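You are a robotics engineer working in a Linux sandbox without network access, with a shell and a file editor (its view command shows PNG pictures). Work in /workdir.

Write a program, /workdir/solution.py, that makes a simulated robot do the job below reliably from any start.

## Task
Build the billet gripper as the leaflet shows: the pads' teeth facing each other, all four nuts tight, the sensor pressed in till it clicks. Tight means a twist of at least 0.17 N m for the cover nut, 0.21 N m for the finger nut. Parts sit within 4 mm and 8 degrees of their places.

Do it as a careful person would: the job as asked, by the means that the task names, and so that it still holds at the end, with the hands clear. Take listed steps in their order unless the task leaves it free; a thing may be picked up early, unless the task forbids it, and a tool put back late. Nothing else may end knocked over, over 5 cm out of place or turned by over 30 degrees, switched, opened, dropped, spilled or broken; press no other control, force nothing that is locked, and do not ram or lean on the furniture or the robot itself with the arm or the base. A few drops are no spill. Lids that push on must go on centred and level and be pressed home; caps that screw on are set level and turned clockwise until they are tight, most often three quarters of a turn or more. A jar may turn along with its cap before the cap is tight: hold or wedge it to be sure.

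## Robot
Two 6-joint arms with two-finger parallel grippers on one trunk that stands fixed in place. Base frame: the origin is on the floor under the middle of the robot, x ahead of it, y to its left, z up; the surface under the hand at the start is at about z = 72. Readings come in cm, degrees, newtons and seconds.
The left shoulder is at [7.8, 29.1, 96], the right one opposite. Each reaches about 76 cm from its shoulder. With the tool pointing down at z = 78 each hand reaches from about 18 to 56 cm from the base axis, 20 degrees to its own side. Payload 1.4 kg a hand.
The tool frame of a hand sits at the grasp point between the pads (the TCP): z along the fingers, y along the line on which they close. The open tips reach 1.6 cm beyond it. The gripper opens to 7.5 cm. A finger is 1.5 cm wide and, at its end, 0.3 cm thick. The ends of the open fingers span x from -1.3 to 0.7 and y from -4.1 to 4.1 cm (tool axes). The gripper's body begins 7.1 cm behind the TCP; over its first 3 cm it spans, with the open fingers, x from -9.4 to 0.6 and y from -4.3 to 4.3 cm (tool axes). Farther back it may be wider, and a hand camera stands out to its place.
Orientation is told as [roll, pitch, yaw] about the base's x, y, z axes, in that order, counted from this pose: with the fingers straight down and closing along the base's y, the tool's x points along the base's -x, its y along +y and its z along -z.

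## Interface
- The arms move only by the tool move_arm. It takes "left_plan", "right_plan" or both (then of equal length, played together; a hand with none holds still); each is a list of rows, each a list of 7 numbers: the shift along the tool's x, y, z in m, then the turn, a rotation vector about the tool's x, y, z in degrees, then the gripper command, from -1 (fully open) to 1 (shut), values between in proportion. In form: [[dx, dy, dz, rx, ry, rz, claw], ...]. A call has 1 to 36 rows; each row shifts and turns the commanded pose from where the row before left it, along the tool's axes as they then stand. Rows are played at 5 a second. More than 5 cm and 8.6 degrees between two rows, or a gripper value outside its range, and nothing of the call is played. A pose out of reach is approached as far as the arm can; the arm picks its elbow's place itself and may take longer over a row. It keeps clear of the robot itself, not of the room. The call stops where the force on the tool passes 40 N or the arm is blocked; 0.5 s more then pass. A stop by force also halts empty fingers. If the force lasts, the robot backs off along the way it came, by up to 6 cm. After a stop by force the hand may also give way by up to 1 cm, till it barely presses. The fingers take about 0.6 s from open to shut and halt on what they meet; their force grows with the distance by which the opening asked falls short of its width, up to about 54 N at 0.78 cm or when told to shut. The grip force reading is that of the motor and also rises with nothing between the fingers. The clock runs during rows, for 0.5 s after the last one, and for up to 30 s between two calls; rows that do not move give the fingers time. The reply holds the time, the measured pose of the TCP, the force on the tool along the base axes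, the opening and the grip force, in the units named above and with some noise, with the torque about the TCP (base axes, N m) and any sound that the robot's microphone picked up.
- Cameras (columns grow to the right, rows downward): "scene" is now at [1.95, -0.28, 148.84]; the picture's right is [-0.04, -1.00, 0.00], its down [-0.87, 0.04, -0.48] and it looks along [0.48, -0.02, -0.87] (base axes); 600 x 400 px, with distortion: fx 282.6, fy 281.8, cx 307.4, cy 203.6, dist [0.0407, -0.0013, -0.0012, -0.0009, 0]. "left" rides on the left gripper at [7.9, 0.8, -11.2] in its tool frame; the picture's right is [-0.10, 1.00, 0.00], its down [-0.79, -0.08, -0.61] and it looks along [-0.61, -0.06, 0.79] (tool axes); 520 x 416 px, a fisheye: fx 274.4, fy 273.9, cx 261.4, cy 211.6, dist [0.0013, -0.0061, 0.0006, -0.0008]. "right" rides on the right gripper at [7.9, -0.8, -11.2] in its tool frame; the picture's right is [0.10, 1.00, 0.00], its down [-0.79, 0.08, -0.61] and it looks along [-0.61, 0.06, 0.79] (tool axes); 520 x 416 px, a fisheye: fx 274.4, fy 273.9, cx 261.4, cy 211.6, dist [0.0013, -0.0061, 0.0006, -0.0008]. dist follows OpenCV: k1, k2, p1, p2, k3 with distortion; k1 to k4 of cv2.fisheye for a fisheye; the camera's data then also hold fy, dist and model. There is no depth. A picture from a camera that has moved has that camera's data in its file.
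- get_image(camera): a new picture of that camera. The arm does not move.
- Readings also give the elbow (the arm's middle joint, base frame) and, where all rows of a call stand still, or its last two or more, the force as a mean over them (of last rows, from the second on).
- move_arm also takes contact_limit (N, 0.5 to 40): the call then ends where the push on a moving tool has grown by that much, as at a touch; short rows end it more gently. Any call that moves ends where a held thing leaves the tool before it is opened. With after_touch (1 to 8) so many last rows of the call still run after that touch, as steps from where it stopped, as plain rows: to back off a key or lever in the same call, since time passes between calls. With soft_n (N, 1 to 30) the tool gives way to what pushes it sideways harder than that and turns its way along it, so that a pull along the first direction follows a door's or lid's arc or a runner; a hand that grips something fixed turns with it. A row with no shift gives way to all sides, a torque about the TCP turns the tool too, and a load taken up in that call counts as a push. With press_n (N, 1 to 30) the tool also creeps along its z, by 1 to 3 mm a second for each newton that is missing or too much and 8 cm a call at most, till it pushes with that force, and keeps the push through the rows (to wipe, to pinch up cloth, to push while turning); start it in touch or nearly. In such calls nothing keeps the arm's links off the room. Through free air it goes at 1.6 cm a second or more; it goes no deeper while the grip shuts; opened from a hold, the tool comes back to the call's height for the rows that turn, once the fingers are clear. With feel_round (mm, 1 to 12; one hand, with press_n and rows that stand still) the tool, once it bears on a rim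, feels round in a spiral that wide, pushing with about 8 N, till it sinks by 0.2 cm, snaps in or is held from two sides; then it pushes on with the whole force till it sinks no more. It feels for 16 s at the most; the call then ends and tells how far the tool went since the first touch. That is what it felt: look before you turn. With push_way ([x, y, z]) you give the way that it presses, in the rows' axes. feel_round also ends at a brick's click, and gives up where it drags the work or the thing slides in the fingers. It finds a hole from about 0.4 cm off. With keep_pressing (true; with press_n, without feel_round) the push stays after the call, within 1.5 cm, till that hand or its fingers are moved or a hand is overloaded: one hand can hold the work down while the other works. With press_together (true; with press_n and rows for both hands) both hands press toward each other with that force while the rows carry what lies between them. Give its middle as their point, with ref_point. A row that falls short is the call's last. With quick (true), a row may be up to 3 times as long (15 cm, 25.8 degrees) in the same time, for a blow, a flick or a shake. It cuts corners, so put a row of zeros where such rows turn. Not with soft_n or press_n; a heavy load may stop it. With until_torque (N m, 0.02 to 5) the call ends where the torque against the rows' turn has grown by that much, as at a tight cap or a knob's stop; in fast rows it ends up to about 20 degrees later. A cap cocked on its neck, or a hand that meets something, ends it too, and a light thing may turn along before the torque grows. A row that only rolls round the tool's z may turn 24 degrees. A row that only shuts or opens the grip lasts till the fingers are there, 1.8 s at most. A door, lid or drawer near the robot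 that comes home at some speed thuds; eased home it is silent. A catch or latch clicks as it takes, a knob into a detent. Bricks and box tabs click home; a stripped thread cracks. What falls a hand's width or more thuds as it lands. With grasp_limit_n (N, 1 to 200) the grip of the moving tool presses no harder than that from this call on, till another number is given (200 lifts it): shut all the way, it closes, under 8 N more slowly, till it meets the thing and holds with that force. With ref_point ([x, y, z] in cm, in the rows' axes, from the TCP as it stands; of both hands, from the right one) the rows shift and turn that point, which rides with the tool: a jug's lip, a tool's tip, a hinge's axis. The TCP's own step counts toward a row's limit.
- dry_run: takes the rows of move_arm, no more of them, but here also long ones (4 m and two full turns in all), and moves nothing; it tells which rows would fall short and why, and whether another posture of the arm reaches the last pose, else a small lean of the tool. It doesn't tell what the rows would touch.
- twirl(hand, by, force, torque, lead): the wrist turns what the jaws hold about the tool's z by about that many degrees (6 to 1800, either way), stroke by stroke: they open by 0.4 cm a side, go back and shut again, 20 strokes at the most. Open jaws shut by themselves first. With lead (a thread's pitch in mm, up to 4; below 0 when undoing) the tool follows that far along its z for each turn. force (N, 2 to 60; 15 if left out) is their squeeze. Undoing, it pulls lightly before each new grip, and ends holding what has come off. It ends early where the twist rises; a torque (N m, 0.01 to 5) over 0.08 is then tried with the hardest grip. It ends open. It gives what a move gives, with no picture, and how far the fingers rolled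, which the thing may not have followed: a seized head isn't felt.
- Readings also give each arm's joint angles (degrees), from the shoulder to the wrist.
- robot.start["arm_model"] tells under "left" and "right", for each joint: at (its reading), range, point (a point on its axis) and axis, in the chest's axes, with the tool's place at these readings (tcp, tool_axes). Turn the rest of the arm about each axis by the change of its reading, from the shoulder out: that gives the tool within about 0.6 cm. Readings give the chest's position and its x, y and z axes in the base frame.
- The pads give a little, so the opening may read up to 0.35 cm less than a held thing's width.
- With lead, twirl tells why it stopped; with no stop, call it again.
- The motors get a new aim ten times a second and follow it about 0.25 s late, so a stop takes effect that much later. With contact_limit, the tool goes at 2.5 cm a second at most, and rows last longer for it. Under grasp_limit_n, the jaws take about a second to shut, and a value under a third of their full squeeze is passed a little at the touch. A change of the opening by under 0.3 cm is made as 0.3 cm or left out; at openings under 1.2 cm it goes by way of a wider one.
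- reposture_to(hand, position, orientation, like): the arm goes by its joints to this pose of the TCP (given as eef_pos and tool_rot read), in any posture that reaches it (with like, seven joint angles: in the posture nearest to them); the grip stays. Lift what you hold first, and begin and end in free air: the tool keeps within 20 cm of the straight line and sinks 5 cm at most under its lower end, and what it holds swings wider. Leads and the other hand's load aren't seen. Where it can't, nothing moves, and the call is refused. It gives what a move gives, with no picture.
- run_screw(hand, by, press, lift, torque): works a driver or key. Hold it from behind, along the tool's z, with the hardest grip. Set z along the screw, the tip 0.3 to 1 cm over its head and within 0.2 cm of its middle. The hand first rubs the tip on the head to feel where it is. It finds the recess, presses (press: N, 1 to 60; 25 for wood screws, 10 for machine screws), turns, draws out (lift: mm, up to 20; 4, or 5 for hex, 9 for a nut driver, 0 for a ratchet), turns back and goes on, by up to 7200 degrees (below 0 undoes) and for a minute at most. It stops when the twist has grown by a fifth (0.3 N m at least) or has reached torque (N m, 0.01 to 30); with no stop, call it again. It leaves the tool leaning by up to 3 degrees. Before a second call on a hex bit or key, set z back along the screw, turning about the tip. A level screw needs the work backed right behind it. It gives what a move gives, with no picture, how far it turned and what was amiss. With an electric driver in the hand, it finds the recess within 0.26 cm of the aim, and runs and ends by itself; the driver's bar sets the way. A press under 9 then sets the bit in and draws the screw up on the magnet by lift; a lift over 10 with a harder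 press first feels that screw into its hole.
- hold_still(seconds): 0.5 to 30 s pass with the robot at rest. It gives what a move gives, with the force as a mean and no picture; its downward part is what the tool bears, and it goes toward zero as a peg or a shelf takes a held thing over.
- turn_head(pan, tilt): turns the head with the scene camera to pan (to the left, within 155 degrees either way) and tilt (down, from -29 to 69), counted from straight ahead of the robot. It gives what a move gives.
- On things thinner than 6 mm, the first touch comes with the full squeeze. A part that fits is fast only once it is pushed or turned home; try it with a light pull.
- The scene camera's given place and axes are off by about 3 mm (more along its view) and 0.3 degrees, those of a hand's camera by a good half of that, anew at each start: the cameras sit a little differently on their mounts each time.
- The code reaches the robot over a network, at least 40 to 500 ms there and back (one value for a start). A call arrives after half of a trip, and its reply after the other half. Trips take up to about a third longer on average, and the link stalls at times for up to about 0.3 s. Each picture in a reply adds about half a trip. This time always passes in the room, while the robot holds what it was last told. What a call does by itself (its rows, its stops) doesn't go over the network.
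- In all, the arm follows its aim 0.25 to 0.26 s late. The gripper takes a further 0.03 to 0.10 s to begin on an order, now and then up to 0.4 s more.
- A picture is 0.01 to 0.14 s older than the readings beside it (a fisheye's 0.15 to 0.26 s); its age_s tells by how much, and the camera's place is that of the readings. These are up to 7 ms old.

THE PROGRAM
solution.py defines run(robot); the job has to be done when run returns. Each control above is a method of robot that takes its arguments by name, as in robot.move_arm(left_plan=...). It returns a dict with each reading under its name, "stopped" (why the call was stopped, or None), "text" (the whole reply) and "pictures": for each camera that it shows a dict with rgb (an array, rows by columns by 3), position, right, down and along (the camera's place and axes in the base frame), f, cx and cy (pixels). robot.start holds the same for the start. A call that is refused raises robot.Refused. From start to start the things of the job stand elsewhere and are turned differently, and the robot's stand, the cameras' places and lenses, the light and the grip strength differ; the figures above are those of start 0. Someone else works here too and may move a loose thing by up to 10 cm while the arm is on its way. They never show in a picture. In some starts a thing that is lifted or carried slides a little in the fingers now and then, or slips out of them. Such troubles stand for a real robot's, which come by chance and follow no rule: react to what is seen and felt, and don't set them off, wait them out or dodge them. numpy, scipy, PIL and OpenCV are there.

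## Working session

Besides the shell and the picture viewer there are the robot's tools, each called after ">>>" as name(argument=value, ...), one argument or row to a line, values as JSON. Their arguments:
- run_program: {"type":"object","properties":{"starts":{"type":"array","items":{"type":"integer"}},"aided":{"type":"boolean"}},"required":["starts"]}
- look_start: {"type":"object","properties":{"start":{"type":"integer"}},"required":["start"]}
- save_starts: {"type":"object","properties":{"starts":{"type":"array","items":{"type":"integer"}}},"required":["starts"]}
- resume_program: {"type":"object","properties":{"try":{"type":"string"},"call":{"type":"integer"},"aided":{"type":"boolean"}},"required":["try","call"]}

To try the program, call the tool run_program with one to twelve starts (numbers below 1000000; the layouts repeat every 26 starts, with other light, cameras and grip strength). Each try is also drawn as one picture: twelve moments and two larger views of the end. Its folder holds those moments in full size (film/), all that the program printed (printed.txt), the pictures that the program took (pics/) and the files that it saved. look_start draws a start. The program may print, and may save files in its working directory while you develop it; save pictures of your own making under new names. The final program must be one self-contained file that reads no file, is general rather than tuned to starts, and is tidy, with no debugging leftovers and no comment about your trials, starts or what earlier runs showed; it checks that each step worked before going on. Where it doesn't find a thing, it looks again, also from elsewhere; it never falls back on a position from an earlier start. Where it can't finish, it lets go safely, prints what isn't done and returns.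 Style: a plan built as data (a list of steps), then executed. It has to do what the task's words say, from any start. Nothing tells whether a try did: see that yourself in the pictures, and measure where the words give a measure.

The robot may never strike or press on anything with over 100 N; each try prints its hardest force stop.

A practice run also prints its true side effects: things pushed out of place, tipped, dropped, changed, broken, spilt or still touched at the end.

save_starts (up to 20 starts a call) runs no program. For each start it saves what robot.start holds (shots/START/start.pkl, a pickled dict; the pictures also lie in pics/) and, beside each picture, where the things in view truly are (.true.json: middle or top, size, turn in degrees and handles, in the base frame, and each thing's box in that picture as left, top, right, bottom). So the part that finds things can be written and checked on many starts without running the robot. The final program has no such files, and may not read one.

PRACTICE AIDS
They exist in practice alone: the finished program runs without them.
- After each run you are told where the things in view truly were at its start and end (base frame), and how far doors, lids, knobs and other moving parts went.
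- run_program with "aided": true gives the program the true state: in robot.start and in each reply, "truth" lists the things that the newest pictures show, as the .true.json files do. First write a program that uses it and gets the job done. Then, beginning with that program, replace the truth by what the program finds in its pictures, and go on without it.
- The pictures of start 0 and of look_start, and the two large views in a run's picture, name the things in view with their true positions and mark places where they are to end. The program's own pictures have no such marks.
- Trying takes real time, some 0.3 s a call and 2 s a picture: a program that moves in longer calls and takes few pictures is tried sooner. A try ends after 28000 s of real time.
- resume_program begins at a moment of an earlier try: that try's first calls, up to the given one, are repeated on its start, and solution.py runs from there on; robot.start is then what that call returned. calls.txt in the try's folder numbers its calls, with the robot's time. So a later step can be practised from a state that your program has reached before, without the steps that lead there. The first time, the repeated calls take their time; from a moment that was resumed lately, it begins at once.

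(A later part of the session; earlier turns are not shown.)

```bash
cd /workdir; cat src/3_pictures.py
```

```text
# ---------------------------------------------------------------- pictures

class Picture:
    """One camera picture. Poses that its methods take are in the camera's frame."""

    def __init__(self, data):
        u, _, v = np.linalg.svd(np.array([data['right'], data['down'], data['along']], float).T)
        self.told = pose(data['position'], u @ v)
        self.focal = np.array([data['f'], data.get('fy', data['f'])])
        self.centre = np.array([data['cx'], data['cy']])
        self.dist, self.fisheye = np.array(data['dist'], float), data['model'] == 'fisheye'
        self.rgb = np.asarray(data['rgb'])[..., :3].astype(np.float32)
        self.light = cv2.GaussianBlur(128 * (self.rgb / 128) ** 1.8, (0, 0), 0.6)
        self.screens = []

    def project(self, points):
        k = self.dist
        if self.fisheye:
            r = np.hypot(points[..., 0], points[..., 1])
            t = np.arctan2(r, points[..., 2])
            bent = t * np.polyval([*k[3::-1], 1], t * t)
            return self.centre + self.focal * points[..., :2] * (bent / np.maximum(r, 1e-9))[..., None]
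        x, y = np.moveaxis(points[..., :2] / np.maximum(points[..., 2:], 1e-3), -1, 0)
        r = np.minimum(x * x + y * y, 9)
        radial = np.polyval([k[4], k[1], k[0], 1], r)
        return self.centre + self.focal * np.stack([x * radial + 2 * k[2] * x * y + k[3] * (r + 2 * x * x),
                                                    y * radial + 2 * k[3] * x * y + k[2] * (r + 2 * y * y)], -1)

    def shows(self, points, without=None):
        """Which points lie in the picture, with nothing known in front of them."""
        pixels = self.project(points)
        seen = ((pixels > 3) & (pixels < np.array(self.rgb.shape[1::-1]) - 4)).all(1) & (points[:, 2] > 1)
        if self.fisheye:
            seen &= np.linalg.norm(pixels - self.centre, axis=1) < 272
        for owner, shape, T, grow in self.screens:
            if owner is None or owner is not without:
                back = inverse(T)
                seen[seen] = ~shape.hides(apply(back, points[seen]), back[:3, 3], grow)
        return seen

    @staticmethod
    def read(image, pixels):
        pixels = pixels.astype(np.float32)
        return cv2.remap(image, pixels[..., 0], pixels[..., 1], cv2.INTER_LINEAR, borderMode=cv2.BORDER_REPLICATE)

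    def outline(self, shape, T, owner=None):
        """The visible edge points of a shape, their pixels, their normals and their weights."""
        eye = inverse(T)[:3, 3]
        points, tangents = shape.edges(eye)
        seen = ~shape.hides(points, eye)
        view = eye - shape.points
        seen[:len(view)] &= (view * shape.faces[:, :3]).sum(1) * (view * shape.faces[:, 3:]).sum(1) <= 0
        seen[seen] = self.shows(apply(T, points[seen]), owner)
        points, tangents = points[seen], tangents[seen]
        pixels = self.project(apply(T, points))
        along = (self.project(apply(T, points + 0.01 * tangents)) - pixels) * 100
        length = np.maximum(np.linalg.norm(along, axis=1), 1e-9)
        return points, pixels, np.c_[-along[:, 1], along[:, 0]] / length[:, None], np.minimum(length * shape.step / 3, 1)

    def crossings(self, pixels, normals, reach):
        """Offsets and strengths of the picture's edges along each normal."""
        steps = np.arange(-reach - 0.5, reach + 0.75, 0.5)
        spots = pixels[:, None] + steps[None, :, None] * normals[:, None]
        side = np.c_[normals[:, 1], -normals[:, 0]][:, None]
        left, middle, right = (self.read(self.light, spots + k * side) for k in (-1, 0, 1))
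        profile = (left + middle + right) / 3
        level = cv2.blur(profile.mean(2), (13, 1))[:, 1:-1] + 30

        def contrast(change):
            grey = change.mean(2, keepdims=True)
            return np.sqrt(grey[..., 0] ** 2 + 2 * ((change - grey) ** 2).sum(2)) / level

        g = np.maximum(contrast(profile[:, 2:] - profile[:, :-2]) - 0.35 * contrast((right - left)[:, 1:-1]), 0)
        a, b, c = g[:, :-2], g[:, 1:-1], g[:, 2:]
        offsets = steps[2:-2] + 0.25 * np.clip((a - c) / np.minimum(a - 2 * b + c, -1e-9), -1, 1)
        return offsets, np.where((b >= a) & (b > c) & (b > 0.012), b * b / (b * b + 0.04 ** 2), 0)

    def motion(self, T, points, pixels):
        """How the pixels move for each small twist of the shape."""
        return np.stack([self.project(apply(T @ twist(e * 1e-4), points)) - pixels for e in np.eye(6)], -1) * 1e4

    def fit(self, shape, expected, doubt, start=None, owner=None, widths=(2.5, 1.5, 1, 0.7, 0.7)):
        """Draws the shape's edges onto the picture's; gives the pose, what the picture tells and how well it fits."""
        T, prior = expected if start is None else start, np.linalg.inv(doubt)
        for width in widths:
            points, pixels, normals, weights = self.outline(shape, T, owner)
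            if weights.sum() < 3:
                return Fit(T, np.zeros((6, 6)), 0.0, 0.0)
            offsets, strengths = self.crossings(pixels, normals, np.ceil(2.5 * width + 1))
            J = np.einsum('nij,ni->nj', self.motion(T, points, pixels), normals)
            away, step = untwist(inverse(expected) @ T), np.zeros(6)
            for _ in range(4):
                pull = strengths * np.exp(-0.5 * ((offsets - (J @ step)[:, None]) / width) ** 2)
                total = pull.sum(1)
                target = (pull * offsets).sum(1) / np.maximum(total, 1e-9)
                support = weights * total / (total + 0.25)
                told = J.T @ (J * support[:, None]) / width ** 2
                step = np.linalg.solve(told + prior, J.T @ (support * target) / width ** 2 - prior @ away)
            T = T @ twist(step)
        return Fit(T, told, support.sum() / weights.sum(), weights.sum())

    def slide(self, shape, T, reach, owner=None):
        """Swings the shape about the camera to where its edges match best, within so many pixels."""
        points, pixels, normals, weights = self.outline(shape, T, owner)
        if weights.sum() < 3:
            return T
        grey = self.light.mean(2, keepdims=True)
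        layers = np.concatenate([grey, 1.41 * (self.light - grey)], 2)
        gx, gy = (cv2.Sobel(layers, cv2.CV_32F, *order) / (8 * (grey + 30)) for order in ((1, 0), (0, 1)))
        xx, xy, yy = (gx * gx).sum(2), (gx * gy).sum(2), (gy * gy).sum(2)
        grain = cv2.GaussianBlur(np.stack([xx - yy, 2 * xy], -1) / (xx + yy + 0.035 ** 2)[..., None], (0, 0), 1.5)
        grain = np.pad(grain, ((reach, reach), (reach, reach), (0, 0)))
        cells = np.round(pixels[:, ::-1]).astype(int)
        low, high = cells.min(0), cells.max(0) + 1
        stencil = np.zeros((*(high - low), 2), np.float32)
        nx, ny = normals.T
        np.add.at(stencil, tuple((cells - low).T), np.c_[nx * nx - ny * ny, 2 * nx * ny] * weights[:, None])
        match = cv2.matchTemplate(grain[low[0]:high[0] + 2 * reach, low[1]:high[1] + 2 * reach], stencil, cv2.TM_CCORR)
        centre = apply(T, points.mean(0))[None]
        swing = np.linalg.pinv(self.motion(np.eye(4), centre, self.project(centre))[0, :, 3:])
        return twist(np.r_[0, 0, 0, swing @ (np.array(cv2.minMaxLoc(match)[3]) - reach)]) @ T


Fit = namedtuple('Fit', 'pose told quality amount')
Find = namedtuple('Find', 'score kind pose')

CELL = 0.25
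CORNER, EXTENT = np.array([-15.0, -95.0]), np.array([480, 760])


def cells(points, size=CELL):
    return (np.asarray(points)[..., :2] - CORNER) / size


def places(low=(0, 0), high=EXTENT):
    """The points of the table's plane that a range of cells stands for."""
    i, j = np.meshgrid(np.arange(low[0], high[0]), np.arange(low[1], high[1]), indexing='ij')
    return np.stack([CORNER[0] + i * CELL, CORNER[1] + j * CELL, np.full(i.shape, TABLE)], -1)


def fill(image, spots, value):
    cv2.fillConvexPoly(image, cv2.convexHull(np.round(spots[:, ::-1] * 16).astype(np.int32)), value, shift=4)


def disc(radius):
    return cv2.getStructuringElement(cv2.MORPH_ELLIPSE, (2 * radius + 1, 2 * radius + 1))


class TopView:
    """A picture laid flat on the table's plane and sorted into colours, judged against the table's own."""

    def __init__(self, picture, camera, bare=None, centre=None, radius=None):
        self.picture, self.camera = picture, camera
        self.low, high = np.zeros(2, int), EXTENT
        if centre is not None:
            self.low, high = (np.clip(cells(centre) + k * radius / CELL, 0, EXTENT).astype(int) for k in (-1, 1))
        self.window = np.s_[self.low[0]:high[0], self.low[1]:high[1]]
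        self.places = places(self.low, high)
        points = apply(inverse(camera), self.places)
        coarse = points[::2, ::2]
        seen = picture.shows(coarse.reshape(-1, 3)).reshape(coarse.shape[:2]).repeat(2, 0).repeat(2, 1)
        self.seen = seen[:points.shape[0], :points.shape[1]].astype(np.float32)
        logs = np.log(picture.read(cv2.GaussianBlur(picture.rgb, (0, 0), 0.7), picture.project(points)) + 4)
        tone = np.stack([logs[..., 0] - logs[..., 1], logs[..., 1] - logs[..., 2], logs.mean(2)], -1)
        self.colours = self.sort(tone - self.table_tone(tone, None if bare is None else bare[self.window]))

    def table_tone(self, tone, bare):
        """The bare table's colour at each place: known from before, or the commonest warm one in the middle."""
        seen = self.seen > 0
        if bare is not None and (seen & bare).sum() > 200:
            usual = np.median(tone[seen & bare], axis=0)
        else:
            rays = self.places - self.camera[:3, 3]
            middle = rays @ self.camera[:3, 2] > 0.9 * np.linalg.norm(rays, axis=2)
            warm = tone[seen & middle & (tone[..., 0] > -0.08) & (tone[..., 1] > 0.08) & (tone[..., 2] > 3.9)]
            warm = warm[::1 + len(warm) // 600] if len(warm) else tone[0]
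            usual = warm[np.argmax((np.abs(warm[:, None] - warm) < [0.03, 0.03, 0.15]).all(2).sum(1))]
        local = usual
        for _ in range(2):
            plain = (seen & (np.abs(tone - local) < [0.06, 0.06, 0.25]).all(2)).astype(np.float32)[..., None]
            sums = cv2.blur(cv2.blur(np.concatenate([tone * plain, plain], 2), (61, 61)), (61, 61))
            local = (sums[..., :3] + 0.02 * usual) / (sums[..., 3:] + 0.02)
        return local

    def sort(self, tone):
        red, warm, light = np.moveaxis(tone, -1, 0)
        neutral = ramp(warm, -0.07, -0.13) * ramp(warm, -0.42, -0.3) * ramp(red, -0.26, -0.18)
        dull = ramp(warm, 0.3, 0.15) * ramp(warm, -0.5, -0.35) * ramp(red, -0.35, -0.2)
        colours = dict(
            table=ramp(np.abs(red), 0.12, 0.06) * ramp(np.abs(warm), 0.13, 0.07) * ramp(light, 0.35, 0.2)
            * ramp(light, -0.9, -0.6),
            yellow=ramp(warm, 0.15, 0.35) * ramp(0.5 * warm - red, -0.04, 0.04) * ramp(red, -0.15, -0.05),
            orange=ramp(red, 0.1, 0.25) * ramp(red - 0.4 * warm, 0, 0.08),
            green=ramp(red, -0.2, -0.4) * ramp(warm, -0.1, 0.02),
            blue=ramp(warm, -0.3, -0.45),
            grey=neutral * ramp(light, -0.9, -0.65),
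            metal=neutral,
            dark=dull * ramp(light, -0.4, -0.7),
            white=ramp(light, 0.15, 0.3) * dull,
            teal=ramp(red, -0.14, -0.2) * ramp(warm, -0.06, -0.12) * ramp(warm, -0.38, -0.3) * ramp(light, -0.3, -0.5))
        return {name: (layer * self.seen).astype(np.float32) for name, layer in colours.items()}

    def shadow(self, points):
        """The cells in which the camera sees these points."""
        eye = self.camera[:3, 3]
        return cells(eye + (points - eye) * ((eye[2] - TABLE) / np.maximum(eye[2] - points[:, 2:], 2))) - self.low

    def cut(self, layer, low, high):
        inner, outer = np.clip(low, 0, layer.shape), np.clip(high, 0, layer.shape)
        piece = np.zeros(high - low, np.float32)
        if (outer > inner).all():
            (a, b), (c, d) = inner - low, outer - low
            piece[a:c, b:d] = layer[inner[0]:outer[0], inner[1]:outer[1]]
        return piece

    def match(self, kind, T, reach):
        """Shifts a thing over the table to where the colours fit it best."""
        eye = self.camera[:3, 3]
        whole = self.shadow(apply(T, kind.shape.corners()))
        low, high = np.floor(whole.min(0)).astype(int) - 5, np.ceil(whole.max(0)).astype(int) + 6
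        if (high - low).max() > 200:
            return Find(-1.0, kind, T)
        names = [None] + list(self.colours)
        paint = np.zeros(high - low, np.uint8)
        for solid in sorted(kind.shape.solids, key=lambda s: -np.linalg.norm(apply(T, s.corners.mean(0)) - eye)):
            for corners, colour in [(solid.corners, solid.colour)] + (solid.marks if T[2, 2] > 0.5 else []):
                fill(paint, self.shadow(apply(T, corners)) - low, 1 + names.index(colour))
        body = (paint > 0).astype(np.uint8)
        rim = cv2.dilate(body, disc(4)) > cv2.dilate(body, disc(1))
        paint[cv2.erode(body, disc(1)) == 0] = 0

        def total(layer, mask):
            return cv2.matchTemplate(self.cut(layer, low - reach, high + reach), mask.astype(np.float32), cv2.TM_CCORR)

        inside = paint > 1
        hits = sum(total(self.colours[names[k - 1]], paint == k) for k in np.unique(paint[inside]))
        around = 0.6 * total(self.colours[kind.colour], rim) + 0.4 * total(self.seen - self.colours['table'], rim)
        score = hits / (0.6 * total(self.seen, inside) + 0.4 * max(inside.sum(), 1)) \
            - (around + 0.3) / (total(self.seen, rim) + 1)
        near = score >= score.max() - 0.015
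        near &= np.hypot(*(np.indices(score.shape).T - np.unravel_index(score.argmax(), score.shape)).T) < 3
        move = (np.argwhere(near).mean(0) - reach) * CELL * (1 - kind.size[2] / 2 / (eye[2] - TABLE))
        return Find(float(score.max()), kind, shift(*move) @ T)

    def seeds(self, kind, allowed, count):
        """Places on the table at which a patch of the thing's colour stands out."""
        width = np.sort(kind.size[:2])[0] / CELL / 3
        layer = self.colours[kind.colour]
        if kind is HOUSING:
            layer = cv2.GaussianBlur(layer, (0, 0), width)
        blob = cv2.GaussianBlur(layer, (0, 0), width) - cv2.GaussianBlur(layer, (0, 0), 3 * width)
        peaks = (blob >= cv2.dilate(blob, disc(int(2 + kind.size[:2].max())))) & (blob > (0.02 if kind is HOUSING else 0.12))
        spots = np.argwhere(peaks & allowed)
        eye = self.camera[:3, 3]
        nearer = 1 - min(kind.size[2], kind.rests[0][2, 3] + kind.size[2]) * 0.4 / (eye[2] - TABLE)
        return [np.r_[(eye + (self.places[i, j] - eye) * nearer)[:2], TABLE]
                for i, j in spots[np.argsort(-blob[tuple(spots.T)])[:count]]]

    def locate(self, kind, seed, rest):
        """The best pose near a seed, by colour first and by edges then."""
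        period, span = kind.period(rest), np.ptp(apply(rest, kind.shape.corners()), axis=0)[:2].max()
        headings = range(0, period, 10 if span > 8 else 15) if period else [0]
        if kind is HOUSING:
            headings = np.arctan2(seed[1], seed[0]) / RAD + np.arange(-80, 81, 10)
        finds = [self.match(kind, pose(seed) @ turn('z', a) @ rest, int(5 + span * 1.5)) for a in headings]
        scores = np.array([find.score for find in finds])
        peaks = np.flatnonzero((scores >= np.roll(scores, 1)) & (scores >= np.roll(scores, -1))
                               & (scores > max(0.15, scores.max() - 0.2)))
        results = []
        for k in peaks[np.argsort(-scores[peaks])][:4]:
            T = finds[k].pose
            centre = pose(apply(T, kind.middle))
            rough = max((self.match(kind, centre @ turn('z', a) @ inverse(centre) @ T, 3)
                         for a in ((0, -3, 3, -6, 6) if period else (0,))), key=lambda find: find.score)
            level = adjoint(pose(axes=rough.pose[:3, :3].T))
            loose = 0.15 if self.picture.fisheye else 0.02
            fit = self.picture.fit(kind.shape, inverse(self.camera) @ rough.pose,
                                   level @ spread(0.4, 0.4, loose, 5 * loose, 5 * loose, 8) @ level.T,
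                                   widths=(4, 2.5, 1.5, 1, 0.7) if self.picture.fisheye else (1, 0.7))
            results.append(Find((rough.score + fit.quality) / 2, kind, self.camera @ fit.pose))
        return results

    def find(self, kinds, allowed=None, handled=()):
        """The things in view, best first, no two in one place. Kinds that were handled may have fallen over."""
        allowed = self.seen > 0 if allowed is None else allowed[self.window]
        finds = [find._replace(score=find.score - 0.02 * k) for kind in kinds
                 for seed in self.seeds(kind, allowed, 4 + 3 * kind.count)
                 for k, rest in enumerate(kind.rests if kind in handled else kind.rests[:1])
                 for find in self.locate(kind, seed, rest)]
        kept, taken = [], np.zeros(self.seen.shape, np.uint8)
        for find in sorted(finds, key=lambda find: -find.score):
            mask = np.zeros_like(taken)
            for solid in find.kind.shape.solids:
                fill(mask, self.shadow(apply(find.pose, solid.corners)), 1)
            mask &= self.colours[find.kind.colour] > 0.5
            if find.score > 0.3 and (mask & taken).sum() < 0.35 * mask.sum():
                kept.append(find)
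                taken |= mask
        return kept
```

```bash
cd /workdir; cat src/4_state.py
```

```text
# ---------------------------------------------------------------- what is known

class Thing:
    """One thing. While a hand holds it, its pose is counted in that hand's tool frame."""

    def __init__(self, kind, T, slot):
        self.kind, self.pose, self.slot = kind, T, slot
        self.holder, self.fitted, self.verified, self.score, self.step = None, False, False, 1.0, None

    def world(self):
        return self.pose if self.holder is None else self.holder.tool() @ self.pose

    def centre(self):
        return apply(self.world(), self.kind.middle)


class Knowledge:
    """A Kalman filter over the errors of the arms and cameras and the poses of the things."""

    # Per arm: joint offsets, sag under load, backlash, errors that pass with the posture, camera mount.
    OFFSET, SAG, PLAY, PASSING, MOUNT = (slice(k, k + 6) for k in range(0, 30, 6))
    ARM_MEANS = np.array([[0] * 6, [0, 0.045, 0.025, 0.2, 0.2, 0], [-0.17, 0, 0, 0, 0, 0], [0] * 6, [0] * 6])
    ARM_SIGMAS = np.array([[0.6, 0.8, 1, 2, 2, 2], [0, 0.03, 0.03, 0.15, 0.2, 0.05], [0.06, 0.02, 0.02, 0.03, 0.03, 0.03],
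                           [0.085, 0.045, 0.055, 0.08, 0.095, 0.06], [0.13, 0.13, 0.35, 0.003, 0.003, 0.003]])
    HEAD = slice(60, 66)
    SIZE = 66 + 6 * 24

    def __init__(self):
        self.errors, self.doubt, self.things, self.arms = np.zeros(self.SIZE), np.zeros((self.SIZE, self.SIZE)), [], []
        self.errors[:60] = np.tile(self.ARM_MEANS.ravel(), 2)
        self.doubt[:60, :60] = np.diag(np.tile(self.ARM_SIGMAS.ravel(), 2) ** 2)
        self.head_moved()

    def redefine(self, slot, J, noise):
        """From now on the slot's error is J times the old errors, plus noise."""
        rows = J @ self.doubt
        self.doubt[slot], self.doubt[:, slot] = rows, rows.T
        self.doubt[slot, slot] = rows @ J.T + noise

    def pick(self, slot, factor=np.eye(6)):
        J = np.zeros((6, self.SIZE))
        J[:, slot] = factor
        return J

    def head_moved(self):
        self.errors[self.HEAD] = 0
        self.redefine(self.HEAD, np.zeros((6, self.SIZE)), spread(0.3, 0.3, 0.5, 0.3, 0.3, 0.3))

    def passing(self, arm):
        return slice(arm.slot.start + self.PASSING.start, arm.slot.start + self.PASSING.stop)

    def arm_moved(self, arm, change):
        slot, kept = self.passing(arm), np.exp(-np.abs(change) / [1, 15, 15, 15, 15, 15] - np.abs(change).sum() / 90)
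        self.errors[slot] *= kept
        self.redefine(slot, self.pick(slot, np.diag(kept)), np.diag((1 - kept ** 2) * self.ARM_SIGMAS[3] ** 2))

    def distrust(self, arm, factor):
        """In this posture the arm is farther off than usual."""
        self.doubt[self.passing(arm), self.passing(arm)] += np.diag((factor * self.ARM_SIGMAS[3]) ** 2)

    def tool(self, arm):
        """The true tool pose, and its twist in the base frame for each error."""
        T, points, axes = chain(arm.side, arm.true_joints())
        J = np.zeros((6, self.SIZE))
        J[:, arm.slot][:, :24] = np.vstack([np.cross(points, axes).T, axes.T]) * RAD @ arm.error_terms()
        return T, J

    def camera(self, arm, picture):
        if arm is None:
            T = picture.told @ twist(self.errors[self.HEAD])
            return T, self.pick(self.HEAD, adjoint(T))
        T, J = self.tool(arm)
        T = T @ arm.mount @ twist(self.errors[arm.slot][self.MOUNT])
        J[:, arm.slot][:, self.MOUNT] = adjoint(T)
        return T, J

    def frame(self, thing):
        T, J = (np.eye(4), 0) if thing.holder is None else self.tool(thing.holder)
        T = T @ thing.pose
        return T, J + self.pick(thing.slot, adjoint(T))

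    def add(self, kind, T):
        used = {thing.slot.start for thing in self.things}
        start = next(k for k in range(self.HEAD.stop, self.SIZE, 6) if k not in used)
        self.things.append(Thing(kind, T, slice(start, start + 6)))
        return self.things[-1]

    def lay(self, thing, T, noise, support=None):
        """The thing stands at T, give or take the noise in level axes, on the same table as the support."""
        thing.holder, thing.pose = None, T
        level = adjoint(inverse(T) @ pose(apply(T, thing.kind.nose if thing.fitted else thing.kind.middle)))
        J = np.zeros((6, self.SIZE))
        if support is not None:
            J = adjoint(inverse(T)) @ self.frame(support)[1] if thing.fitted \
                else self.pick(support.slot, level @ np.diag([0, 0, 1, 0, 0, 0]))
        self.redefine(thing.slot, J, level @ noise @ level.T)

    def hold(self, thing, arm, meant, held, noise):
        """The jaws, meant to stand at a pose, have centred and squared the thing; in their plane it has stayed put."""
        (tool, tool_J), tips, kept = self.tool(arm), shift(z=TIP), np.array([1, 0, 1, 0, 1, 0])
        J = kept[:, None] * adjoint(inverse(tool @ tips)) @ (self.frame(thing)[1] - tool_J)
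        off = twist(kept * untwist(inverse(tool @ tips) @ meant @ tips))
        thing.holder, thing.pose = arm, tips @ off @ inverse(held @ tips)
        about = adjoint(inverse(thing.pose) @ tips)
        self.redefine(thing.slot, about @ J, about @ noise @ about.T)

    def loosen(self, thing, noise):
        """A thing may have moved by this much: about the fingertips if it is held, else about its middle."""
        about = adjoint(inverse(thing.pose) @ shift(z=TIP) if thing.holder else pose(thing.kind.middle))
        self.doubt[thing.slot, thing.slot] += about @ noise @ about.T

    def expect_fingertips(self, arm):
        camera = arm.mount @ twist(self.errors[arm.slot][self.MOUNT])
        H = np.zeros((6, self.SIZE))
        H[:, arm.slot][:, self.MOUNT] = -adjoint(camera)
        return inverse(camera), H, H @ self.doubt @ H.T + spread(0.06, 0.04, 0.06, 0.4, 0.4, 0.4)

    def expect(self, arm, picture, thing):
        """Where the camera should see the thing, how that hangs on the errors, and how sure it is."""
        camera, camera_J = self.camera(arm, picture)
        T, J = self.frame(thing)
        H = adjoint(inverse(T)) @ (J - camera_J)
        seen = inverse(camera) @ T
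        middle = apply(seen, thing.kind.middle)
        bias = spread(*[2e-4 * np.linalg.norm(middle)] * 3, *[1.5 / thing.kind.size.max()] * 3)
        bias[:3, :3] += np.outer(middle, middle) * (0.1 / thing.kind.size.max() ** 1.15 + 0.02 * (thing.kind.size[1] < 4)) ** 2
        about = adjoint(inverse(seen) @ pose(middle))
        return seen, H, H @ self.doubt @ H.T + about @ bias @ about.T

    def learn(self, expected, H, doubt, fit):
        gain = self.doubt @ H.T @ np.linalg.inv(doubt)
        change = gain @ untwist(inverse(expected) @ fit.pose)
        self.doubt -= gain @ (doubt - np.linalg.inv(np.linalg.inv(doubt) + fit.told)) @ gain.T
        self.doubt = (self.doubt + self.doubt.T) / 2
        self.errors[:self.HEAD.stop] += change[:self.HEAD.stop]
        for thing in self.things:
            thing.pose = thing.pose @ twist(change[thing.slot])


# ---------------------------------------------------------------- arms

TIP = 0.95
WIDEST = 7.5


def read_pose(place, angles):
    return pose(place, Rotation.from_euler('xyz', angles, degrees=True).as_matrix()) @ DOWN


class Arm:
    """One arm. It keeps track of the commanded joints, since the soft joints rest off their command."""

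    def __init__(self, robot, name, knowledge):
        self.robot, self.name, self.side, self.knowledge = robot, name, SIDES[name], knowledge
        self.slot = slice(0, 30) if name == 'left' else slice(30, 60)
        self.q, self.load, self.claw, self.mount, self.width, self.barred = None, None, -1.0, None, 0.0, []
        self.backlash = np.zeros(6)
        self.read(robot.start)
        knowledge.arms.append(self)
        self.command = self.q

    def note(self, reply):
        for arm in self.knowledge.arms:
            arm.read(reply)

    def read(self, reply):
        self.reply = reply
        self.told = read_pose(reply[self.name + '_eef_pos'], reply[self.name + '_tool_rot'])
        q = joints(self.side, self.told)
        if not np.isfinite(q).all():
            q = np.delete(np.array(reply[self.name + '_joint angles'], float), 2)
        if self.q is not None:
            change = q - self.q
            self.knowledge.arm_moved(self, change)
            self.backlash = np.where(np.abs(change) > 3, 0.4 * np.sign(change), np.clip(self.backlash + change / 0.2, -1, 1))
        self.q, self.opening = q, reply[self.name + '_opening']

    def error_terms(self, q=None):
        """How the joints' errors follow from the filter's, as the arm stands or at rest in another posture."""
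        lag = self.command - self.q if q is None else np.zeros(6)
        load = gravity_load(self.side, self.q if q is None else q) - STIFFNESS * lag
        play = 0.35 * np.tanh(lag / 0.2) + 0.65 * self.backlash * (q is None)
        return np.hstack([np.eye(6), np.diag(load), np.diag(play), np.eye(6)])

    def error(self, q=None):
        return self.error_terms(q) @ self.knowledge.errors[self.slot][:24]

    def true_joints(self):
        return self.q + self.error()

    def tool(self):
        return forward(self.side, self.true_joints())

    def reading_for(self, T):
        """The joint readings at which the tool truly has this pose."""
        q = joints(self.side, T)
        return q - self.error(q) if np.isfinite(q).all() else q

    def room_at(self, tools):
        """Roughly how many degrees the joints are from a limit, from the robot's body or from a posture that failed."""
        q = joints(self.side, tools) - self.knowledge.errors[self.slot][Knowledge.OFFSET]
        distance = np.minimum(from_body(forward(self.side, q)) - 1.6, from_body(tools) - 0.6)
        return np.fmin.reduce([room(q), 4 * distance, *(np.abs(q - barred).max(-1) - 8 for barred in self.barred)])

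    def bar(self, T):
        self.barred.append(self.reading_for(T))

    def resync(self):
        """Makes the command known again after the robot has changed it, by setting it to the reading."""
        try:
            self.note(self.robot.reposture_to(hand=self.name, position=list(self.reply[self.name + '_eef_pos']),
                                              orientation=list(self.reply[self.name + '_tool_rot'])))
            self.command = self.q
        except self.robot.Refused:
            pass

    def play(self, *commands, pace=1.0, wait=0, **options):
        """Moves through joint commands in a straight line from each to the next; tells why it stopped, if it did."""
        poses = [forward(self.side, self.command)]
        for command in commands:
            command = np.clip(command, LOWEST, HIGHEST)
            _, _, axes = chain(self.side, command)
            change = command - self.command
            steps = 1
            while True:
                stretch = [forward(self.side, self.command + change * k / steps) for k in range(steps + 1)]
                worst = max(max(np.divide(gap(a, b), (4.5, 8.0))) for a, b in zip(stretch, stretch[1:])) / pace
                if worst <= 1:
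                    break
                steps = int(steps * worst) + 1
            poses += stretch[1:]
            self.command = command
        poses += poses[-1:] * wait
        rows = [[*map(float, untwist(inverse(a) @ b) / [100, 100, 100, RAD, RAD, RAD]), self.claw]
                for a, b in zip(poses, poses[1:])]
        for first in range(0, len(rows), 36):
            self.note(self.robot.move_arm(**{self.name + '_plan': rows[first:first + 36]}, **options))
            if self.reply['stopped']:
                why = self.reply['stopped']
                for arm in self.knowledge.arms:
                    arm.command = arm.q
                    arm.resync()
                return why
        return None

    def strain(self, q, force, point):
        """How far the joints give under a force, in N, on a point of the tool."""
        return jacobian(self.side, q, apply(forward(self.side, q), point))[:3].T @ force / (100 * RAD * STIFFNESS)

    def push(self, force, point=(0, 0, TIP)):
        """Leans with a point of the tool on what it touches."""
        self.play(self.q + self.trail(self.q, 0) + self.strain(self.q, force, point), pace=0.3, wait=2)

    def twist(self):
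        """The clockwise torque about the vertical that the tool applies: from the joints' give and from the motors."""
        J = jacobian(self.side, self.q, apply(forward(self.side, self.q), (0, 0, TIP))) / RAD
        J[:3] /= 100
        lag = self.command - self.q
        lag[3:] -= np.clip(lag, -FRICTION, FRICTION)[3:]
        noise, usual = np.diag((STIFFNESS * [0.3, 0.5, 0.8, 0.5, 0.3, 0.15]) ** 2), np.diag([9, 9, 9, 0.25, 0.25, 1])
        wrench = usual @ J @ np.linalg.solve(J.T @ usual @ J + noise, STIFFNESS * lag)
        return (self.reply[self.name + '_torque'][2] - wrench[5]) / 2

    def trail(self, q, way):
        """How far the command has to be ahead of the joints to move them one way or the other."""
        load = np.zeros(6)
        if self.load is not None:
            load = self.strain(q, -UP * self.load.kind.weight, apply(self.load.pose, self.load.kind.middle))
        return way * (FRICTION + GEAR_LOSS * np.abs(gravity_load(self.side, q) / STIFFNESS + load)) - load

    def follow(self, *readings, **options):
        """Moves the joints through these readings, taking up their friction before each leg."""
        commands, start = [self.command], self.q
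        for goal in readings:
            way = np.clip((goal - start) / 0.3, -1, 1)
            taut = start + self.trail(start, way)
            if np.abs(taut - commands[-1]).max() > 0.35 and np.abs(goal - start).max() < 15:
                commands.append(taut)
            commands.append(goal + self.trail(goal, way))
            start = goal
        return self.play(*commands[1:], **options)

    def open_to(self, opening):
        """Sets the jaws' opening for the moves that follow."""
        self.claw = float(np.clip(1 - 2 * opening / WIDEST, -1, 1))

    def set_jaws(self, opening, grasp_limit_n=200):
        self.open_to(opening)
        return self.play(wait=2, grasp_limit_n=grasp_limit_n)

    def miss(self, goal, point):
        """The shift of a point of the tool, and the turn, that are still needed to reach a tool pose."""
        tool = self.tool()
        return np.r_[apply(goal, point) - apply(tool, point), untwist(goal @ inverse(tool))[3:]]

    def nudge(self, change):
        """Turns some joints a little, and leaves the commands of the others as they are."""
        way = np.sign(change)
        lag = way * np.maximum(way * self.trail(self.q, 0.8 * way), way * (self.command - self.q))
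        return self.play(np.where(way, self.q + change + lag, self.command), pace=0.4, wait=1)

    def settle(self, goal, point=(0, 0, TIP), within=(0.08, 0.12, 1.0), tries=5):
        """Brings a point of the tool to its place, leaving the stiff large joints alone where the wrist will do."""
        scale = np.array([within[0], within[0], within[1], *[within[2] * RAD] * 3])
        for _ in range(tries):
            miss = self.miss(goal, point) / scale
            if np.abs(miss).max() < 1:
                return True
            J = jacobian(self.side, self.true_joints(), apply(self.tool(), point)) / scale[:, None]
            options = []
            for used in ([3, 4], [3, 4, 5], [1, 3, 4], [1, 3, 4, 5], [0, 1, 3, 4, 5], [1, 2, 3, 4, 5], range(6)):
                change = np.zeros(6)
                change[used] = np.linalg.lstsq(J[:, used], miss, rcond=None)[0]
                options.append((np.sum((miss - J @ change) ** 2) + 0.02 * np.sum(J[:, used] ** 2), change))
            change = min(options, key=lambda option: option[0])[1]
            if self.nudge(change * (np.linalg.norm(J * change, axis=0) > 0.4)):
                return False
        return np.abs(self.miss(goal, point) / scale).max() < 1

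    def glide(self, goal, pace=0.5, **options):
        """Moves the tool along a straight line."""
        start = self.tool()
        way = np.r_[goal[:3, 3] - start[:3, 3], untwist(inverse(start) @ goal)[3:]]
        steps = 1 + int(max(np.divide(gap(start, goal), (4.0, 7.0))) / pace)
        readings = [self.reading_for(pose(way[:3] * k) @ start @ twist(np.r_[0, 0, 0, way[3:] * k]))
                    for k in np.arange(1, steps + 1) / steps]
        if not np.isfinite(readings).all():
            raise Trouble('a straight move is out of reach')
        return self.follow(*readings, **options)

    def links(self, q=None):
        """Points along the arm from the shoulder to the fingertips."""
        tool, points, _ = chain(self.side, self.true_joints() if q is None else q)
        return np.vstack([points[1:5], apply(tool, [(-4.4, 0, -8), (0, 0, 0), (7.9, 0, -11.2)])])

    def balls(self, q=None):
        """The arm, its hand and what that holds, as centres and radii."""
        q = self.true_joints() if q is None else q
        ends, tool = np.c_[self.links(q), [6, 6, 5, 4.5, 6, 4.3, 3]], forward(self.side, q)
        balls = np.linspace(ends[[0, 1, 2, 3, 4, 4]], ends[[1, 2, 3, 4, 5, 6]], 6).reshape(-1, 4)
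        if self.load is None:
            return balls
        held = apply(tool @ self.load.pose, self.load.kind.shape.points[::12])
        return np.vstack([balls, np.c_[held, np.full(len(held), 0.5)]])

    def shape(self):
        """The arm above the gripper, coarsely, in the base frame."""
        s, cube = Shape(), np.vstack([square(-1, 1, -1, 1, -1), square(-1, 1, -1, 1, 1)])
        ends = self.links()
        for a, b, half in ((0, 1, 5), (1, 2, 5), (2, 3, 4), (3, 4, 3.5), (4, 6, 2)):
            s.solid('dark', ends[a] + half * cube, ends[b] + half * cube)
        return s
```

```bash
cd /workdir; cat src/5_plan.py
```

```text
# ---------------------------------------------------------------- obstacles and grasps

def hand_points():
    """Points on the hand as x, y, z and the side of the finger that carries them; those near the tips first."""
    tips, rest = [], []
    for a, b in zip(FINGER_OUTLINE, FINGER_OUTLINE[1:]):
        near = min(a[1], b[1]) >= -3
        for x, z, thick in np.linspace(a, b, 2 + int(np.hypot(*(b - a)[:2]) / (0.4 if near else 1.2)))[1:]:
            (tips if near else rest).extend((x, side * y, z, side) for side in (1, -1) for y in (0, thick))
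    rest += [(x, y, -6.3, 0) for x in np.linspace(-9.4, 0.7, 7) for y in np.linspace(-5.2, 5.2, 7)]
    rest += [(x, y, -9.5, 0) for x in (-9.4, -4.4, 0.7) for y in (-5.2, 0, 5.2)]
    rest += [(x, y, z, 0) for z in (-12, -15, -18, -21) for x, y, _ in circle(-4.4, 0, 3.6, 0, 8)]
    rest += [(x, y, z, 0) for x, z in ((8.8, -10.5), (7, -11.9), (10.1, -12.3), (8.4, -13.6)) for y in (-1.7, 0, 1.7)]
    rest += [(x, 0, -11.6, 0) for x in (1.5, 3, 4.5, 6)]
    return np.array(tips + rest), len(tips)


HAND, TIP_POINTS = hand_points()
SHELF = Shape()
SHELF.solid('dark', square(-15, 14.9, -42.8, 42.8, 79), square(-15, 14.9, -42.8, 42.8, 85))


class Obstacles:
    """A height map of what stands on the table."""

    CELL = 0.2

    def __init__(self, things, wall, level):
        self.heights = np.full((EXTENT * CELL / self.CELL).astype(int), level, np.float32)
        solids = [apply(thing.pose, solid.corners) for thing in things for solid in thing.kind.shape.solids]
        for corners in sorted(solids, key=lambda corners: corners[:, 2].max()):
            fill(self.heights, cells(corners, self.CELL), float(corners[:, 2].max()))
        for corners in wall:
            fill(self.heights, cells(corners, self.CELL), float(corners[:, 2].max()))
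        self.grown = {}

    def above(self, points, margin):
        """How far each point is over whatever lies within the margin of it."""
        if margin not in self.grown:
            self.grown[margin] = cv2.dilate(self.heights, disc(round(margin / self.CELL)))
        i, j = np.moveaxis(np.clip(np.round(cells(points, self.CELL)).astype(int), 0, np.array(self.heights.shape) - 1), -1, 0)
        return points[..., 2] - self.grown[margin][i, j]

    def clearance(self, tools, openings, margin=0.2, carried=np.zeros((0, 3))):
        """The least height of the hand, and of what it carries, over the obstacles, for each tool pose."""
        R, p = np.swapaxes(tools[:, :3, :3], 1, 2), tools[:, None, :3, 3]
        points = HAND[:, :3] @ R + p + HAND[:, 3:] * R[:, None, 1] * np.reshape(openings, (-1, 1, 1)) / 2
        least = np.minimum(self.above(points[:, :TIP_POINTS], margin).min(1),
                           self.above(points[:, TIP_POINTS:], margin + 0.6).min(1) - 0.3)
        return np.minimum(least, self.above(carried @ R + p, margin).min(1, initial=99))


# `tool` is the tool's pose in the thing's frame before the jaws shut, `held` the same afterwards.
Grasp = namedtuple('Grasp', 'tool held span grip')
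Stop = namedtuple('Stop', 'thing tool opening')
Carry = namedtuple('Carry', 'cost arm grasp source target final')


def tilt_of(tools):
    return np.arctan2(-tools[..., 2, 0], -tools[..., 2, 2]) / RAD


def level(tools):
    """Whether the jaws close along the level, with the fingers leaning no more than the hand's shape allows."""
    return (np.abs(tools[..., 2, 1]) < 0.1) & (tilt_of(tools) > -41) & (tilt_of(tools) < 76)


def grasps(kind, rests=None):
    """All the ways to hold a thing in these rests that keep the fingertips off the table."""
    rests, options = rests or kind.rests[:1], []
    flips = (0,) if len(kind.spins) > 1 and all(rest[2, 2] > 0.99 for rest in rests) else (0, 180)
    for grip, flip, lean in product(kind.grips, flips, range(-180, 180, 5)):
        centred = pose(grip.point) @ turn('z', grip.across) @ aim((0, 0, 0), flip, lean) @ shift(z=-TIP)
        span, lifts = (grip.width + 2.4 * np.sin(abs(grip.skew) * RAD)) / np.cos(grip.skew * RAD), []
        for rest in rests:
            if not level(rest @ centred):
                continue
            lifts.append(max(0.14 - apply(rest @ centred, HAND[:TIP_POINTS, :3])[:, 2].min(), 0))
            held, pivot = inverse(rest) @ shift(z=lifts[-1]) @ rest @ centred, inverse(rest) @ pose(apply(rest, grip.point))
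            fingers = apply(held, HAND[:, :3] + np.outer(HAND[:, 3], (0, grip.width / 2 + 0.1, 0)))
            if lifts[-1] < 0.9 and lifts[-1] not in lifts[:-1] and not kind.shape.holds(fingers).any():
                options.append(Grasp(pivot @ turn('z', grip.skew) @ inverse(pivot) @ held, held, min(span, 5.9), grip))
    return options


def posture_cost(arm, tools, lift, stretch=2.0):
    """How awkward these tool poses are for an arm; infinite where they, or the poses above them, are out of reach."""
    q = joints(arm.side, shift(z=lift) @ tools)
    left = np.minimum(arm.room_at(tools), arm.room_at(shift(z=lift) @ tools))
    cost = ((tilt_of(tools) - 15) / 35) ** 2 + stretch * ramp(q[..., 2], 70, 25) ** 2 + ((q[..., 4] - 90) / 45) ** 2 \
        + (q[..., 5] / 130) ** 2 + 2 * ramp(left, 10, 2) ** 2
    return np.where(left > 2, cost, np.inf)


def site_costs(kind, sites, arm, options, obstacles, lift, stretch=2.0):
    """For each pose of the thing and each grasp: the cost, the best equivalent pose's turn, and the jaws' opening."""
    spins = np.array([turn('z', spin) for spin in (kind.spins if abs(sites[0][2, 2]) > 0.9 else (0,))])
    tools = np.array(sites)[:, None, None] @ spins @ np.array([grasp.tool for grasp in options])[:, None]
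    cost, todo = np.full(tools.shape[:3], np.inf), level(tools)
    cost[todo] = posture_cost(arm, tools[todo], lift, stretch)
    if len(sites) > 1:
        cost[(cost > 4) | (cost > cost.min(2, keepdims=True))] = np.inf
    spans = np.broadcast_to(np.array([grasp.span for grasp in options])[:, None], cost.shape)
    openings, todo = np.zeros(cost.shape), np.isfinite(cost)
    todo[todo] = obstacles.clearance(shift(z=lift) @ tools[todo], spans[todo] + 1.6) > 0.1
    cost[~todo] = np.inf
    for slack, margin, extra in ((1.6, 0.6, 0), (1.6, 0.2, 0.4), (0.9, 0.2, 1.2)):
        free = todo.copy()
        free[todo] = obstacles.clearance(tools[todo], spans[todo] + slack, margin) > 0.05
        cost[free] += extra
        openings[free] = spans[free] + slack
        todo &= ~free
    cost[todo] = np.inf
    best = cost.argmin(2)[..., None]
    return (np.take_along_axis(cost, best, 2)[..., 0] + [grasp.grip.cost / 2 for grasp in options],
            spins[best[..., 0]], np.take_along_axis(openings, best, 2)[..., 0])


def plan_carry(kind, source, seat, rise, relays, arms, obstacles, favourite=None, aside=False):
    """The first carry of the cheapest way to the seat, straight or by setting the thing down in between.
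    The relays are the poses in which it could be set down, in one list for each of its rests."""
    options = grasps(kind, kind.way_up(source))
    after = [grasp._replace(tool=grasp.held, span=grasp.grip.width) for grasp in options]
    starts = [site_costs(kind, [source], arm, options, obstacles, 2.5) for arm in arms]
    seated = [grasp._replace(tool=shift(z=grasp.grip.short or 0) @ grasp.tool) for grasp in after]
    ends = [site_costs(kind, [seat], arm, seated, obstacles, rise + 0.3, 4.0) for arm in arms]
    direct = np.array([2 * end[0][0] for end in ends]) + [np.inf if grasp.grip.short is None else 0 for grasp in options]
    onward, via = direct, np.full(direct.shape, -1)
    if relays:
        stops = [[np.concatenate(parts) for parts in zip(*(site_costs(kind, sites, arm, after, obstacles, 3.0) for sites in relays))]
                 for arm in arms]
        costs, relays = np.array([stop[0] for stop in stops]), sum(relays, [])
        for _ in range(3):
            by_relay = costs + (costs + onward[:, None]).min((0, 2))[:, None] + 3
            via = np.where(by_relay.min(1) < direct, by_relay.argmin(1), -1)
            onward = np.minimum(direct, by_relay.min(1))
        if aside:
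            onward, via = by_relay.min(1), by_relay.argmin(1)
    total = np.array([start[0][0] - 0.7 * (arm is favourite) for start, arm in zip(starts, arms)]) + onward
    a, g = np.unravel_index(total.argmin(), total.shape)
    if not np.isfinite(total[a, g]):
        return None

    def stop(table, site, k, grasp):
        T = site @ table[1][k, g]
        return Stop(T, T @ grasp.tool, table[2][k, g])

    k = via[a, g]
    target = stop(ends[a], seat, 0, after[g]) if k < 0 else stop(stops[a], relays[k], k, after[g])
    return Carry(total[a, g], arms[a], options[g], stop(starts[a], source, 0, options[g]), target, k < 0)
```

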